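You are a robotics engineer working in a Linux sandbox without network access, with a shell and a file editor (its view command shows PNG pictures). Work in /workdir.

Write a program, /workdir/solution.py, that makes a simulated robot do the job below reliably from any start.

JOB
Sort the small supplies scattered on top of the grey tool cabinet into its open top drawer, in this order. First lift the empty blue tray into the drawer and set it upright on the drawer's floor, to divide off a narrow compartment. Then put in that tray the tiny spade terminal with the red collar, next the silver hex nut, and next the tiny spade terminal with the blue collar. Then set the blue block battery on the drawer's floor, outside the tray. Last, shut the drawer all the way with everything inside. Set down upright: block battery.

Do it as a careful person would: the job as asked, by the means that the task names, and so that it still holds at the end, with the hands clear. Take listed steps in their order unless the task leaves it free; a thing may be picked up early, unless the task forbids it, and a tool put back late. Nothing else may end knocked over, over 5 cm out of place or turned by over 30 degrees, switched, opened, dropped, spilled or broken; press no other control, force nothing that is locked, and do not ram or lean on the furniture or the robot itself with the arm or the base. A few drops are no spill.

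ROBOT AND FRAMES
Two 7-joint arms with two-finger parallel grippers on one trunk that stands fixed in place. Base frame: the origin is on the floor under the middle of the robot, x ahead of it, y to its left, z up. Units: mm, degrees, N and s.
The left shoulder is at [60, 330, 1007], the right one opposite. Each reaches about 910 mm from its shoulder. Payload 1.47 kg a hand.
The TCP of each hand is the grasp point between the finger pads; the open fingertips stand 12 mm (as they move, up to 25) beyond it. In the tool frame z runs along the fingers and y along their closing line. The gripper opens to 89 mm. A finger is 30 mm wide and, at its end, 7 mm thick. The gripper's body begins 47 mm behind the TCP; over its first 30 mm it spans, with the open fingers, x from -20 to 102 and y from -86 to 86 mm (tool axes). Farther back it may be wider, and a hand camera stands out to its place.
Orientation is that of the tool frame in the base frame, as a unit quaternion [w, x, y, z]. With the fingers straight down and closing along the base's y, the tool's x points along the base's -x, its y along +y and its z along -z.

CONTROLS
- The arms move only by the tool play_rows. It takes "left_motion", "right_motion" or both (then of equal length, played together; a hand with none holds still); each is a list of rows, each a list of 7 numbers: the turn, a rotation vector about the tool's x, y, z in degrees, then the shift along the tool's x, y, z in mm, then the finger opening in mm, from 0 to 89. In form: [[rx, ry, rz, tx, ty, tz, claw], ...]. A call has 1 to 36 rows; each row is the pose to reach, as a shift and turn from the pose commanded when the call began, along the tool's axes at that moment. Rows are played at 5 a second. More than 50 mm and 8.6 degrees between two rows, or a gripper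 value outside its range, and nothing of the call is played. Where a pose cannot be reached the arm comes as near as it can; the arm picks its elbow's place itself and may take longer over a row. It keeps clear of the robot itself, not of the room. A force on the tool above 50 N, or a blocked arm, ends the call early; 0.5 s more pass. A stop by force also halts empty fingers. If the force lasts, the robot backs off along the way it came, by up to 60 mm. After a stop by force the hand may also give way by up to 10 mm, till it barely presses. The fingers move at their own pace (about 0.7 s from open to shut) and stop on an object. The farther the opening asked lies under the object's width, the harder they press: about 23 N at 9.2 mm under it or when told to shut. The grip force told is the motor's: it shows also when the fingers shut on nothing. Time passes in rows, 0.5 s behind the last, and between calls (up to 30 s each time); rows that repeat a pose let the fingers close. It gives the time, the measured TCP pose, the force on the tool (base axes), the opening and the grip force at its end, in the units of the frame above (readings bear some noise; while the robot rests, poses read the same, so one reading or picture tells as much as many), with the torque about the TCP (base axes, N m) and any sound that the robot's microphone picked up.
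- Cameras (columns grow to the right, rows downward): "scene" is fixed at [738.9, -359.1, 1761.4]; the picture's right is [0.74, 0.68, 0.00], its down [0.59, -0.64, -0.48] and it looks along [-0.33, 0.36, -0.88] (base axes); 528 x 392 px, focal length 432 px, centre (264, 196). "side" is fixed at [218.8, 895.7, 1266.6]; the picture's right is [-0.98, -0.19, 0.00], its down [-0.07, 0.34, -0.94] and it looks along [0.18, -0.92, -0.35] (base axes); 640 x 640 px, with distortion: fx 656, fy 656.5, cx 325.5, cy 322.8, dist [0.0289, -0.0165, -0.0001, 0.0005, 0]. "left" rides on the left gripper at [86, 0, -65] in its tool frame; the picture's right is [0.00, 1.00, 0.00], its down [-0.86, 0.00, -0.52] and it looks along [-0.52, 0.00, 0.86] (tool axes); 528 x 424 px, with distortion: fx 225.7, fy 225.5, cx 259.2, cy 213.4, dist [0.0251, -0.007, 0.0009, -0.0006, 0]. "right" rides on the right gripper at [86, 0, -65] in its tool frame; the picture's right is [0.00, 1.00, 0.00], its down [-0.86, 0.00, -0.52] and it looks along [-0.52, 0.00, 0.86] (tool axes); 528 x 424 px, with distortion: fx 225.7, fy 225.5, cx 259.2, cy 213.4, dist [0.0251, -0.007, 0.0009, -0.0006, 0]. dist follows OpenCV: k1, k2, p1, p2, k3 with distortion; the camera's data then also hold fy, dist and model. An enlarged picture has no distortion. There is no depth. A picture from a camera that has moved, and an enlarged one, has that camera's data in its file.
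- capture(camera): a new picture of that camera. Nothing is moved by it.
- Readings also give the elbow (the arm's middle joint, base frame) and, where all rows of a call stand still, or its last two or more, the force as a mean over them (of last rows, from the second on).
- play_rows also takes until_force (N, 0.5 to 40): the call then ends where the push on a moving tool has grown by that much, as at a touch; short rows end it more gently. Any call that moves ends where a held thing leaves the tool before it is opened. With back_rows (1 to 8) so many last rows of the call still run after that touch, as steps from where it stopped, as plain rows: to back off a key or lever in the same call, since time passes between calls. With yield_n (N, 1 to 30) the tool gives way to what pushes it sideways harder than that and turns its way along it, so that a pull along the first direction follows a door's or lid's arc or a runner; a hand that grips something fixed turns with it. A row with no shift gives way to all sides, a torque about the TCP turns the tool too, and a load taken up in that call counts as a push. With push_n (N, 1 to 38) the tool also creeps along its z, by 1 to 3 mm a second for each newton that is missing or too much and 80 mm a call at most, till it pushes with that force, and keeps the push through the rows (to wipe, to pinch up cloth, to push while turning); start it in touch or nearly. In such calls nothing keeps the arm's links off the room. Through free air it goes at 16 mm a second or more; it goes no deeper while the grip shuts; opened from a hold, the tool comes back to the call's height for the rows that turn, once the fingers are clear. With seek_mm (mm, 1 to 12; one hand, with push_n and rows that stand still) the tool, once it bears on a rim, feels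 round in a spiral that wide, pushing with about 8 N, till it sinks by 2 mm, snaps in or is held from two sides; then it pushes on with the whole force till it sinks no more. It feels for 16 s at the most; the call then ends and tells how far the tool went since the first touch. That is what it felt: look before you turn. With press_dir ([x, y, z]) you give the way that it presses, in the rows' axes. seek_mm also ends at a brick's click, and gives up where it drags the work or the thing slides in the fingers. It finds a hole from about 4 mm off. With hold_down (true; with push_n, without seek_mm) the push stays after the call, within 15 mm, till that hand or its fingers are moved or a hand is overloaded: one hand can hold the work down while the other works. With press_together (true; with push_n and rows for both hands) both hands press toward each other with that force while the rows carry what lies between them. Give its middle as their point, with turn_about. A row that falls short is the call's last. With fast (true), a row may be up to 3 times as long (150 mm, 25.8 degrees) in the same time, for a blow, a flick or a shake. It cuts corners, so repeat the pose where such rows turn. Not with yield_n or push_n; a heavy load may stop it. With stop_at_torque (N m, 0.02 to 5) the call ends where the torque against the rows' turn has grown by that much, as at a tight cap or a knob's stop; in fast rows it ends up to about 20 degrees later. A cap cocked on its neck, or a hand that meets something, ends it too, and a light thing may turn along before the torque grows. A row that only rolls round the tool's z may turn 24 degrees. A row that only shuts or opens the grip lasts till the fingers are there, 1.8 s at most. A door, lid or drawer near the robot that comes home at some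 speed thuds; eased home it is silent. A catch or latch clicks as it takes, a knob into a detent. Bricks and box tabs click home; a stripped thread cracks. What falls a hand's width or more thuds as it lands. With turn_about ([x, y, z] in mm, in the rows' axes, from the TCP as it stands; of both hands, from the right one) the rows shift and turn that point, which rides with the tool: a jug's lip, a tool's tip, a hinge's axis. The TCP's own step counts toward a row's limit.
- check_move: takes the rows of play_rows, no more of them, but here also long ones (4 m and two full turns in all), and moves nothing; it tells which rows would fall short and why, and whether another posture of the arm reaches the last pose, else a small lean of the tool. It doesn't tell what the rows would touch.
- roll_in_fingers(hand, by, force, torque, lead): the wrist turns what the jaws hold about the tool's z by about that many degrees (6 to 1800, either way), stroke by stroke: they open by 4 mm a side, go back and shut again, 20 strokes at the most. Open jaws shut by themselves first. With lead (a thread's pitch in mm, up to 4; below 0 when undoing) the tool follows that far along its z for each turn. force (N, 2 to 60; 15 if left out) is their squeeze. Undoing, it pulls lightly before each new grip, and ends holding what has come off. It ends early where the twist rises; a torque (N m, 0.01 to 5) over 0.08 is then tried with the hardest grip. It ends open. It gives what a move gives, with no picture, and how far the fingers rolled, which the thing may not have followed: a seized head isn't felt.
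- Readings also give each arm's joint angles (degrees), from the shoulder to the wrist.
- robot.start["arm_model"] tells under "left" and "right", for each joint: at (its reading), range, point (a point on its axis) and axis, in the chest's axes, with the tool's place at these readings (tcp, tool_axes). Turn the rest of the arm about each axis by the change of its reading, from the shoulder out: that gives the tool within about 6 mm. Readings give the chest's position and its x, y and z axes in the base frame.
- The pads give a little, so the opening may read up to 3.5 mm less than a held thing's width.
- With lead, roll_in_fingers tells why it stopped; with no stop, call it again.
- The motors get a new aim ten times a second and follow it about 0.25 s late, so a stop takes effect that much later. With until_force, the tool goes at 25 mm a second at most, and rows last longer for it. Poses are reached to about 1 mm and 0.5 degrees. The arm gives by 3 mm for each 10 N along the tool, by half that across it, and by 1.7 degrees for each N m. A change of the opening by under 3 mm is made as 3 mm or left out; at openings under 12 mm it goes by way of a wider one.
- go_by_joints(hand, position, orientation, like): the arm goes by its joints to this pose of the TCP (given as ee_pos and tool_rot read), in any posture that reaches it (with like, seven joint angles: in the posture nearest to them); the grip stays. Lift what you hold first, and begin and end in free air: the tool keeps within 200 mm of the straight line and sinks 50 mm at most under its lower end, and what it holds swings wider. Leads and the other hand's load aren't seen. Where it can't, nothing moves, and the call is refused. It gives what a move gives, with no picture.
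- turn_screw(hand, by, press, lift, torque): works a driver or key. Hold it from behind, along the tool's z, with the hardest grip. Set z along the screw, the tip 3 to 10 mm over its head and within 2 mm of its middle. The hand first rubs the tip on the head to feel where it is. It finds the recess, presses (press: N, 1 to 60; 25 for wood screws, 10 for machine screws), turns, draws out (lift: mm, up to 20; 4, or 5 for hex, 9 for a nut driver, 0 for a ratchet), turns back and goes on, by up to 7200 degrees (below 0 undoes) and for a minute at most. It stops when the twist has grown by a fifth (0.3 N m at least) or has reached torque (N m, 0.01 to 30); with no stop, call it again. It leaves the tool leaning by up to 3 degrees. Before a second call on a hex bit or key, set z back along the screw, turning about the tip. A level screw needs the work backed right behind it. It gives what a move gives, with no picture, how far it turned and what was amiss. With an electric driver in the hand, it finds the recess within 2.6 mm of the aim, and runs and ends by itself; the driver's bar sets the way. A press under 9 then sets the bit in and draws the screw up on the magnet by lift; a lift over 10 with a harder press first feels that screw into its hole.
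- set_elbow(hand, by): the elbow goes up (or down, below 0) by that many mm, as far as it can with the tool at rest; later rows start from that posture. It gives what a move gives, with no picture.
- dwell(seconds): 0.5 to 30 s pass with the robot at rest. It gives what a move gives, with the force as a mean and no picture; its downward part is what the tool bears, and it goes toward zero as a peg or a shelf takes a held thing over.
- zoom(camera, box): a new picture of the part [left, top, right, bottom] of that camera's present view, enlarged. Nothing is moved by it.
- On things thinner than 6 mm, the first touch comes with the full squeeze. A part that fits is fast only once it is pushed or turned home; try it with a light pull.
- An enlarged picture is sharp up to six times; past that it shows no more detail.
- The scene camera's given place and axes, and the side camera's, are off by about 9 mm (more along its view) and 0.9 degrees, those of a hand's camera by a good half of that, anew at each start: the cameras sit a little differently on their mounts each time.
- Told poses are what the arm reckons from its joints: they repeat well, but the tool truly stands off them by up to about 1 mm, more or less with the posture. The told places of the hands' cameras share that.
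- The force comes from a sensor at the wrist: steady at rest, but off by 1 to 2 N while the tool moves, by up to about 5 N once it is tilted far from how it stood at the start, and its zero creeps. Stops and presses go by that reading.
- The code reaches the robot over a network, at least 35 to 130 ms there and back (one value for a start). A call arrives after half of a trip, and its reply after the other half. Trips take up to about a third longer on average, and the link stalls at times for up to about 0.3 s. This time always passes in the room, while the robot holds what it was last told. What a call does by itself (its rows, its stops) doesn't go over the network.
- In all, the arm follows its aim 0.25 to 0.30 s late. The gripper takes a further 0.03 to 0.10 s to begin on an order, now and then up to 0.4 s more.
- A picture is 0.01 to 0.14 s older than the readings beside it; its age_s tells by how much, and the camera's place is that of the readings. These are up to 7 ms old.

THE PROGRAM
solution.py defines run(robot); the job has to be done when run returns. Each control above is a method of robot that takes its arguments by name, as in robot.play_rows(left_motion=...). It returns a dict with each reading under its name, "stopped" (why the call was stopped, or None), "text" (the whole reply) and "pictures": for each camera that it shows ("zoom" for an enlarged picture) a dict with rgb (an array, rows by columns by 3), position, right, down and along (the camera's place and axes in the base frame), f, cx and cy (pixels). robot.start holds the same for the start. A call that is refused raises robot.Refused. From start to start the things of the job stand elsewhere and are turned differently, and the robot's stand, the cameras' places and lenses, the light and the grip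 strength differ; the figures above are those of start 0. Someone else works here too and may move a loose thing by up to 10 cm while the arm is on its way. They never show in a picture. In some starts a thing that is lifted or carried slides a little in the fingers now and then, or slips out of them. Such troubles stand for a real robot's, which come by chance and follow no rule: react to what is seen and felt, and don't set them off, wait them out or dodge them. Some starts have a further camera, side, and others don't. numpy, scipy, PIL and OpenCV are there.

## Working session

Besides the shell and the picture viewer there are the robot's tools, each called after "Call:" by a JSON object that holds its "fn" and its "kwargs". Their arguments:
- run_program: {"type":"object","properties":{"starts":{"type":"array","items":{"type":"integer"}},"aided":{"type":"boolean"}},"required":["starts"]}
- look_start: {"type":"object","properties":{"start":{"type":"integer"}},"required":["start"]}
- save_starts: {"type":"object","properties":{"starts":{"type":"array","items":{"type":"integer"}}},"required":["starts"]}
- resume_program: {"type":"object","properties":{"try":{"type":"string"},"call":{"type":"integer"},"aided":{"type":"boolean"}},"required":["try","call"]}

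Start 0 reads:
time_s: 0.0
left_ee_pos: [366.4, 137.8, 1225.9]
left_tool_rot: [0.0, 0.0, 1.0, 0.0]
left_force: [0.0, 0.0, 0.0]
left_moment: [0.0, 0.0, 0.0]
left_grip_width: 88.7
left_grasp_force: 0.0
left_joint angles: [56.2, -15.5, -18.2, 88.4, -5.0, 106.2, -142.8]
left_elbow: [57.0, 363.9, 1303.0]
right_ee_pos: [279.9, -155.3, 1297.0]
right_tool_rot: [0.0, 0.0, 1.0, 0.0]
right_force: [0.0, 0.0, 0.0]
right_moment: [0.0, 0.0, 0.0]
right_grip_width: 88.7
right_grasp_force: 0.0
right_joint angles: [45.7, -19.6, -4.4, 78.4, -1.8, 121.1, -139.4]
right_elbow: [29.2, -368.1, 1301.1]
chest position: [-0.0, 0.1, 1007.0]
chest axes: [[1.0, -0.0002, 0.0], [0.0002, 1.0, 0.0], [0.0, 0.0, 1.0]]
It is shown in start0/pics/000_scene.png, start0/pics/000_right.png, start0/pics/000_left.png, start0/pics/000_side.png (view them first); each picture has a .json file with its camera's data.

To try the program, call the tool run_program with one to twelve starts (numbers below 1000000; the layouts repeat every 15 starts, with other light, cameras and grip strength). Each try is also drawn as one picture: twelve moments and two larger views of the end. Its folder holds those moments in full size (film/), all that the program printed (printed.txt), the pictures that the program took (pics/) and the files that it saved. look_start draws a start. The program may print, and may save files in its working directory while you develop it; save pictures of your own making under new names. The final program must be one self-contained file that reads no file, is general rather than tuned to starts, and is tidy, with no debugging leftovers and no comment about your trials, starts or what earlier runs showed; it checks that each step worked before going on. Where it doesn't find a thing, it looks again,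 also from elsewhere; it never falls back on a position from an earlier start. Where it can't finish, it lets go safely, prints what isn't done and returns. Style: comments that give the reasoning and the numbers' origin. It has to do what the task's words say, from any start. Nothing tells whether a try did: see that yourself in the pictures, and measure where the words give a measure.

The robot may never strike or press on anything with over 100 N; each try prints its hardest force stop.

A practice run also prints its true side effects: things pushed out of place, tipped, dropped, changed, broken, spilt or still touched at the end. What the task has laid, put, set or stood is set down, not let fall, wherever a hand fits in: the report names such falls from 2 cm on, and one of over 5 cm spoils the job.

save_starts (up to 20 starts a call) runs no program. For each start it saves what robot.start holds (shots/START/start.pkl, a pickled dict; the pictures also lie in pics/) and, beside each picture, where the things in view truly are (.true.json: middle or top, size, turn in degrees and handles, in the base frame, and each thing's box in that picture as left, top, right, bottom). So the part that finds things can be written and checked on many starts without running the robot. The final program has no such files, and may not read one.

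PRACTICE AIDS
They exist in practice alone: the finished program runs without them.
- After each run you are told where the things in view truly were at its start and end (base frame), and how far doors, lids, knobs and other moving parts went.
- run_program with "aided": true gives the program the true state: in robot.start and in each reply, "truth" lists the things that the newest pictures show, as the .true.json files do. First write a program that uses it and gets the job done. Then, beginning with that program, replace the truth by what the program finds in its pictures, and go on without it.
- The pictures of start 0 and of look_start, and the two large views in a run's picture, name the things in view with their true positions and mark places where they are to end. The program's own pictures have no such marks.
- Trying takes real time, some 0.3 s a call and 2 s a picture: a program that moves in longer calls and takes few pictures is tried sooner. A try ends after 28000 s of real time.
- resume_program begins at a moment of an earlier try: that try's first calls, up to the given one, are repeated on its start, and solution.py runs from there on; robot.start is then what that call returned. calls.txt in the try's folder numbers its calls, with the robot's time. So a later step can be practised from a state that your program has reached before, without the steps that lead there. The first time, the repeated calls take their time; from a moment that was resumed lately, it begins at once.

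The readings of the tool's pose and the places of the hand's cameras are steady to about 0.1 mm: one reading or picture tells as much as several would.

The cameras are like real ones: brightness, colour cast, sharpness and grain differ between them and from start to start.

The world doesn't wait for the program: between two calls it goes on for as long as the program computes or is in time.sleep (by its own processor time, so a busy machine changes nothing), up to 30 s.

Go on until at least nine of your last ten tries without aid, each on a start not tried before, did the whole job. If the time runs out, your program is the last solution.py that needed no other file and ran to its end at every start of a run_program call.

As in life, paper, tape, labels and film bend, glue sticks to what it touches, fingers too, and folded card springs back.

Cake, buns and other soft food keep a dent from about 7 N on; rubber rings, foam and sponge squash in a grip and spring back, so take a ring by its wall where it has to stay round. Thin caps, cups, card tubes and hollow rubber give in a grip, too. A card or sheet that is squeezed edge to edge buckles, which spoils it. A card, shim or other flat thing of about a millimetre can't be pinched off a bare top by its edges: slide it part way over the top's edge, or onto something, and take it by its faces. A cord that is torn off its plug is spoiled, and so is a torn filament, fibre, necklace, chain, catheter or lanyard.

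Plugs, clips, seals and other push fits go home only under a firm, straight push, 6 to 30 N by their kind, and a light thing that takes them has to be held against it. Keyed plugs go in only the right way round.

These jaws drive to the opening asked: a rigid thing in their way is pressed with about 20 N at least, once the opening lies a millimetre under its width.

```bash
cd /workdir; ls -laR . | head -50; cat start0/pics/*.json; nproc; free -g; python3 -c "import cv2, numpy, scipy; print(cv2.__version__, numpy.__version__, scipy.__version__)"; pip list 2>/dev/null
```

```text
.:
total 16
drwxr-xr-x  4 agent agent 4096 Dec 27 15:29 .
drwxr-xr-x 22 root  root  4096 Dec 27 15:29 ..
drwxr-xr-x  2 agent agent 4096 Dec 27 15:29 pics
drwxr-xr-x  3 agent agent 4096 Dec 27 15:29 start0

./pics:
total 8
drwxr-xr-x 2 agent agent 4096 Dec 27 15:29 .
drwxr-xr-x 4 agent agent 4096 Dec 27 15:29 ..

./start0:
total 12
drwxr-xr-x 3 agent agent 4096 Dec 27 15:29 .
drwxr-xr-x 4 agent agent 4096 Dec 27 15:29 ..
drwxr-xr-x 2 agent agent 4096 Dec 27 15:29 pics

./start0/pics:
total 1336
drwxr-xr-x 2 agent agent   4096 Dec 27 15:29 .
drwxr-xr-x 3 agent agent   4096 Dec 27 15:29 ..
-rw-r--r-- 1 agent agent    270 Jan  1  1970 000_left.json
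-rw-r--r-- 1 agent agent 299407 Jan  1  1970 000_left.png
-rw-r--r-- 1 agent agent    274 Jan  1  1970 000_right.json
-rw-r--r-- 1 agent agent 248672 Jan  1  1970 000_right.png
-rw-r--r-- 1 agent agent    195 Jan  1  1970 000_scene.json
-rw-r--r-- 1 agent agent 303807 Jan  1  1970 000_scene.png
-rw-r--r-- 1 agent agent    275 Jan  1  1970 000_side.json
-rw-r--r-- 1 agent agent 481017 Jan  1  1970 000_side.png
{"position": [280.8, 137.2, 1290.9], "right": [0.0014, 1.0, -0.0005], "down": [0.8554, -0.001, 0.518], "along": [0.518, -0.0013, -0.8554], "f": 225.7, "cx": 259.2, "cy": 213.4, "fy": 225.5, "dist": [0.0251, -0.007, 0.0009, -0.0006, 0], "model": "radial", "age_s": 0.115}{"position": [194.1, -155.3, 1361.3], "right": [0.0012, 1.0, -0.0006], "down": [0.8553, -0.0007, 0.5182], "along": [0.5182, -0.0012, -0.8553], "f": 225.7, "cx": 259.2, "cy": 213.4, "fy": 225.5, "dist": [0.0251, -0.007, 0.0009, -0.0006, 0], "model": "radial", "age_s": 0.106}{"position": [738.9, -359.1, 1761.4], "right": [0.736, 0.6769, 0.0], "down": [0.5929, -0.6447, -0.4826], "along": [-0.3267, 0.3552, -0.8759], "f": 431.7, "cx": 264.0, "cy": 196.0, "age_s": 0.128}{"position": [218.8, 895.7, 1266.6], "right": [-0.9823, -0.1871, 0.0], "down": [-0.0653, 0.343, -0.9371], "along": [0.1753, -0.9205, -0.3491], "f": 656.0, "cx": 325.5, "cy": 322.8, "fy": 656.5, "dist": [0.0289, -0.0165, -0.0001, 0.0005, 0], "model": "radial", "age_s": 0.137}2
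               total        used        free      shared  buff/cache   available
Mem:               3           0           3           0           0           3
Swap:              0           0           0
4.12.0 2.3.5 1.16.1
```

View /workdir/start0/pics/000_scene.png

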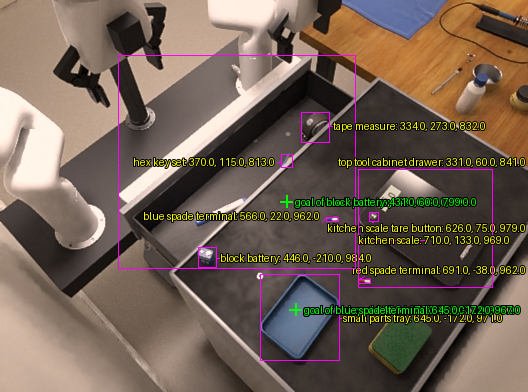

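View /workdir/start0/pics/000_right.png

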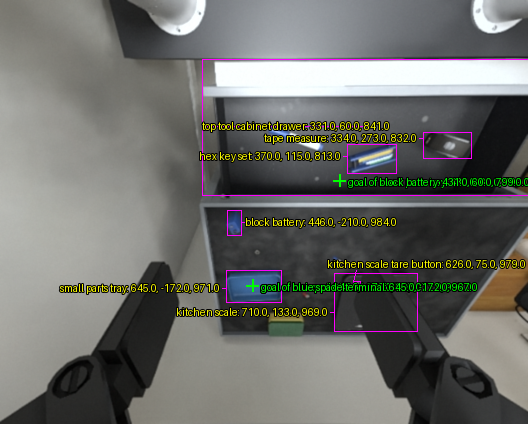

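View /workdir/start0/pics/000_left.png

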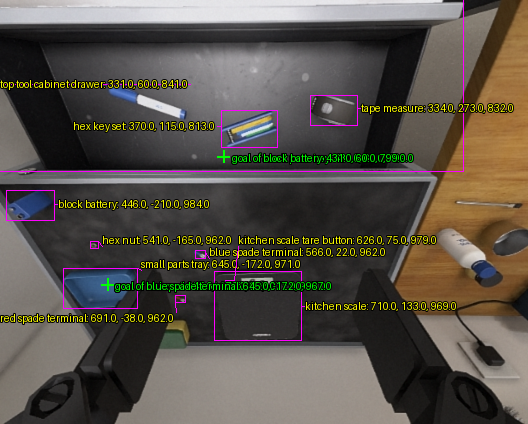

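View /workdir/start0/pics/000_side.png

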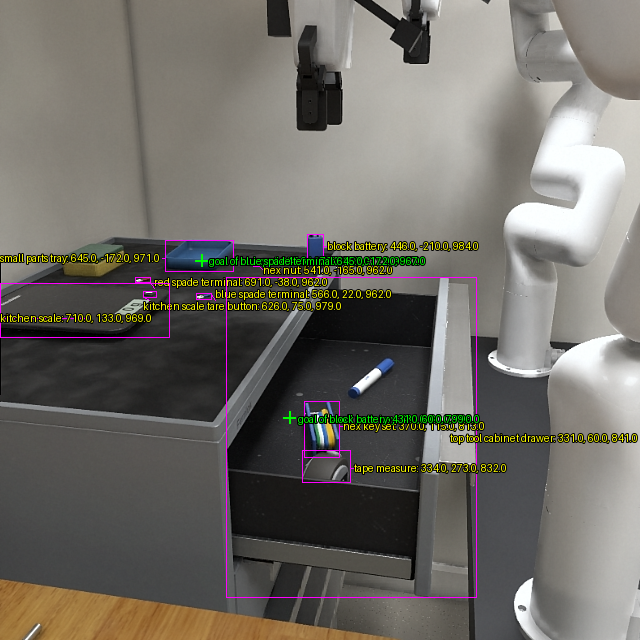

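Call:
{"fn": "save_starts", "kwargs": {"starts": [0,1,2,3,4,5,6,7,8,9,10,11,12,13,14,15,16,17,18,19]}}

```text
shots/0: start.pkl, pics/000_scene.true.json, pics/000_right.true.json, pics/000_left.true.json, pics/000_side.true.json
shots/1: start.pkl, pics/000_scene.true.json, pics/000_right.true.json, pics/000_left.true.json, pics/000_side.true.json
shots/2: start.pkl, pics/000_scene.true.json, pics/000_right.true.json, pics/000_left.true.json, pics/000_side.true.json
shots/3: start.pkl, pics/000_scene.true.json, pics/000_right.true.json, pics/000_left.true.json, pics/000_side.true.json
shots/4: start.pkl, pics/000_scene.true.json, pics/000_right.true.json, pics/000_left.true.json, pics/000_side.true.json
shots/5: start.pkl, pics/000_scene.true.json, pics/000_right.true.json, pics/000_left.true.json, pics/000_side.true.json
shots/6: start.pkl, pics/000_scene.true.json, pics/000_right.true.json, pics/000_left.true.json, pics/000_side.true.json
shots/7: start.pkl, pics/000_scene.true.json, pics/000_right.true.json, pics/000_left.true.json, pics/000_side.true.json
shots/8: start.pkl, pics/000_scene.true.json, pics/000_right.true.json, pics/000_left.true.json, pics/000_side.true.json
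shots/9: start.pkl, pics/000_scene.true.json, pics/000_right.true.json, pics/000_left.true.json, pics/000_side.true.json
shots/10: start.pkl, pics/000_scene.true.json, pics/000_right.true.json, pics/000_left.true.json, pics/000_side.true.json
shots/11: start.pkl, pics/000_scene.true.json, pics/000_right.true.json, pics/000_left.true.json, pics/000_side.true.json
shots/12: start.pkl, pics/000_scene.true.json, pics/000_right.true.json, pics/000_left.true.json, pics/000_side.true.json
shots/13: start.pkl, pics/000_scene.true.json, pics/000_right.true.json, pics/000_left.true.json, pics/000_side.true.json
shots/14: start.pkl, pics/000_scene.true.json, pics/000_right.true.json, pics/000_left.true.json, pics/000_side.true.json
shots/15: start.pkl, pics/000_scene.true.json, pics/000_right.true.json, pics/000_left.true.json, pics/000_side.true.json
shots/16: start.pkl, pics/000_scene.true.json, pics/000_right.true.json, pics/000_left.true.json, pics/000_side.true.json
shots/17: start.pkl, pics/000_scene.true.json, pics/000_right.true.json, pics/000_left.true.json, pics/000_side.true.json
shots/18: start.pkl, pics/000_scene.true.json, pics/000_right.true.json, pics/000_left.true.json, pics/000_side.true.json
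shots/19: start.pkl, pics/000_scene.true.json, pics/000_right.true.json, pics/000_left.true.json, pics/000_side.true.json
```

```bash
cd /workdir; ls shots/0 shots/0/pics; cat shots/0/pics/000_scene.true.json; echo; python3 -c "
import pickle
s=pickle.load(open('shots/0/start.pkl','rb'))
for k,v in s.items():
    if k=='pictures':
        for c,p in v.items():
            print(c,{a:(b if a!='rgb' else b.shape) for a,b in p.items()})
    else: print(k,':',v)
"
```

```text
shots/0:
pics
start.pkl

shots/0/pics:
000_left.json
000_left.png
000_left.true.json
000_right.json
000_right.png
000_right.true.json
000_scene.json
000_scene.png
000_scene.true.json
000_side.json
000_side.png
000_side.true.json
{"time_s": 0.0, "things": [{"name": "small parts tray", "centre": [645.0, -172.0, 971.0], "size": [130.0, 90.0, 22.0], "yaw": -86.0, "tilt": 0, "foot_top_z": [960.0, 982.0], "box": [260, 274, 339, 360]}, {"name": "top tool cabinet drawer inside", "top": [431.0, 60.0, 799.0], "size": [600.0, 402.0], "yaw": -90.0}, {"name": "red spade terminal", "centre": [691.0, -38.0, 962.0], "size": [22.0, 7.0, 5.0], "yaw": -138.0, "tilt": 3, "foot_top_z": [959.0, 965.0], "box": [358, 279, 370, 283]}, {"name": "hex nut", "centre": [541.0, -165.0, 962.0], "size": [12.0, 10.0, 5.0], "yaw": -175.0, "tilt": 0, "foot_top_z": [960.0, 965.0]}, {"name": "blue spade terminal", "centre": [566.0, 22.0, 962.0], "size": [22.0, 7.0, 5.0], "yaw": -131.0, "tilt": 3, "foot_top_z": [959.0, 965.0], "box": [326, 217, 338, 221]}, {"name": "block battery", "centre": [446.0, -210.0, 984.0], "size": [26.0, 18.0, 48.0], "yaw": 24.0, "tilt": 0, "foot_top_z": [960.0, 1008.0], "box": [198, 247, 216, 267]}, {"name": "top tool cabinet drawer", "centre": [331.0, 60.0, 841.0], "handles": [[178.0, 60.0, 912.0]], "moves": "slides",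 "axis": [-1.0, 0.0, 0.0], "now": 200.0, "shut_open": [0.0, 375.0], "box": [118, 55, 355, 268]}, {"name": "kitchen scale tare button", "centre": [626.0, 75.0, 979.0], "handles": [[626.0, 75.0, 981.0]], "moves": "slides", "axis": [0.0, 0.0, -1.0], "now": -0.0, "shut_open": [0.0, 2.0], "box": [369, 212, 378, 221]}, {"name": "hex key set", "centre": [370.0, 115.0, 813.0], "size": [105.0, 36.0, 28.0], "yaw": -72.0, "tilt": 0, "foot_top_z": [799.0, 827.0], "box": [281, 154, 292, 167]}, {"name": "tape measure", "centre": [334.0, 273.0, 832.0], "size": [72.0, 32.0, 67.0], "yaw": -105.0, "tilt": 1, "foot_top_z": [798.0, 866.0], "box": [301, 112, 329, 142]}, {"name": "kitchen scale", "centre": [710.0, 133.0, 969.0], "size": [170.0, 220.0, 18.0], "yaw": -88.0, "tilt": 0, "foot_top_z": [960.0, 978.0], "box": [358, 169, 492, 287]}]}
stopped : None
text : time_s: 0.0
left_ee_pos: [366.4, 137.8, 1225.9]
left_tool_rot: [0.0, 0.0, 1.0, 0.0]
left_force: [0.0, 0.0, 0.0]
left_moment: [0.0, 0.0, 0.0]
left_grip_width: 88.7
left_grasp_force: 0.0
left_joint angles: [56.2, -15.5, -18.2, 88.4, -5.0, 106.2, -142.8]
left_elbow: [57.0, 363.9, 1303.0]
right_ee_pos: [279.9, -155.3, 1297.0]
right_tool_rot: [0.0, 0.0, 1.0, 0.0]
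right_force: [0.0, 0.0, 0.0]
right_moment: [0.0, 0.0, 0.0]
right_grip_width: 88.7
right_grasp_force: 0.0
right_joint angles: [45.7, -19.6, -4.4, 78.4, -1.8, 121.1, -139.4]
right_elbow: [29.2, -368.1, 1301.1]
chest position: [-0.0, 0.1, 1007.0]
chest axes: [[1.0, -0.0002, 0.0], [0.0002, 1.0, 0.0], [0.0, 0.0, 1.0]]
time_s : 0.0
left_ee_pos : [366.4, 137.8, 1225.9]
left_tool_rot : [0.0, 0.0, 1.0, 0.0]
left_force : [0.0, 0.0, 0.0]
left_moment : [0.0, 0.0, 0.0]
left_grip_width : 88.7
left_grasp_force : 0.0
left_joint angles : [56.2, -15.5, -18.2, 88.4, -5.0, 106.2, -142.8]
left_elbow : [57.0, 363.9, 1303.0]
right_ee_pos : [279.9, -155.3, 1297.0]
right_tool_rot : [0.0, 0.0, 1.0, 0.0]
right_force : [0.0, 0.0, 0.0]
right_moment : [0.0, 0.0, 0.0]
right_grip_width : 88.7
right_grasp_force : 0.0
right_joint angles : [45.7, -19.6, -4.4, 78.4, -1.8, 121.1, -139.4]
right_elbow : [29.2, -368.1, 1301.1]
chest position : [-0.0, 0.1, 1007.0]
chest axes : [[1.0, -0.0002, 0.0], [0.0002, 1.0, 0.0], [0.0, 0.0, 1.0]]
scene {'position': array([ 738.9, -359.1, 1761.4]), 'right': array([0.736 , 0.6769, 0.    ]), 'down': array([ 0.5929, -0.6447, -0.4826]), 'along': array([-0.3267,  0.3552, -0.8759]), 'f': 431.7, 'cx': 264.0, 'cy': 196.0, 'age_s': 0.128, 'rgb': (392, 528, 3)}
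right {'position': array([ 194.1, -155.3, 1361.3]), 'right': array([ 1.2e-03,  1.0e+00, -6.0e-04]), 'down': array([ 8.553e-01, -7.000e-04,  5.182e-01]), 'along': array([ 0.5182, -0.0012, -0.8553]), 'f': 225.7, 'cx': 259.2, 'cy': 213.4, 'fy': 225.5, 'dist': array([ 0.0251, -0.007 ,  0.0009, -0.0006,  0.    ]), 'model': 'radial', 'age_s': 0.106, 'rgb': (424, 528, 3)}
left {'position': array([ 280.8,  137.2, 1290.9]), 'right': array([ 1.4e-03,  1.0e+00, -5.0e-04]), 'down': array([ 0.8554, -0.001 ,  0.518 ]), 'along': array([ 0.518 , -0.0013, -0.8554]), 'f': 225.7, 'cx': 259.2, 'cy': 213.4, 'fy': 225.5, 'dist': array([ 0.0251, -0.007 ,  0.0009, -0.0006,  0.    ]), 'model': 'radial', 'age_s': 0.115, 'rgb': (424, 528, 3)}
side {'position': array([ 218.8,  895.7, 1266.6]), 'right': array([-0.9823, -0.1871,  0.    ]), 'down': array([-0.0653,  0.343 , -0.9371]), 'along': array([ 0.1753, -0.9205, -0.3491]), 'f': 656.0, 'cx': 325.5, 'cy': 322.8, 'fy': 656.5, 'dist': array([ 0.0289, -0.0165, -0.0001,  0.0005,  0.    ]), 'model': 'radial', 'age_s': 0.137, 'rgb': (640, 640, 3)}
arm_model : {'left': {'at': [56.19, -15.45, -18.25, 88.4, -4.97, 106.24, -142.82], 'range': [[-175.0, 175.0], [-116.0, 118.0], [-175.0, 175.0], [-3.0, 181.0], [-175.0, 175.0], [-95.0, 178.0], [-175.0, 175.0]], 'point': [[60.0, 330.0, 0.0], [60.0, 330.0, 0.0], [16.6, 394.9, 282.4], [57.0, 364.1, 295.7], [305.9, 183.9, 465.7], [305.9, 183.9, 465.7], [366.4, 137.9, 368.7]], 'axis': [[0.0, 0.0, -1.0], [0.8309, 0.5564, 0.0], [0.1483, -0.2214, -0.9639], [0.6211, 0.7793, -0.0834], [-0.7651, 0.5799, -0.2799], [0.6041, 0.7969, -0.0003], [0.0, 0.0003, 1.0]], 'slides': [False, False, False, False, False, False, False], 'tcp': [366.4, 137.9, 218.9], 'tool_axes': [[-1.0, -0.0003, 0.0], [-0.0003, 1.0, -0.0003], [0.0, -0.0003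, -1.0]]}, 'right': {'at': [45.74, -19.59, -4.41, 78.41, -1.77, 121.13, -139.36], 'range': [[-175.0, 175.0], [-116.0, 118.0], [-175.0, 175.0], [-3.0, 181.0], [-175.0, 175.0], [-95.0, 178.0], [-175.0, 175.0]], 'point': [[60.0, -330.0, 0.0], [60.0, -330.0, 0.0], [-8.6, -400.4, 276.0], [28.7, -367.9, 293.6], [222.3, -204.6, 536.9], [222.3, -204.6, 536.9], [279.9, -155.1, 439.9]], 'axis': [[0.0, 0.0, 1.0], [-0.7162, 0.6979, 0.0], [-0.234, -0.2401, 0.9421], [-0.6634, 0.7478, 0.0258], [0.6492, 0.5581, 0.5168], [-0.6516, 0.7586, -0.0007], [0.0003, -0.0006, -1.0]], 'slides': [False, False, False, False, False, False, False], 'tcp': [280.0, -155.2, 290.1], 'tool_axes': [[-1.0, -0.0005, -0.0003], [-0.0005, 1.0, -0.0006], [0.0003, -0.0006, -1.0]]}}
```

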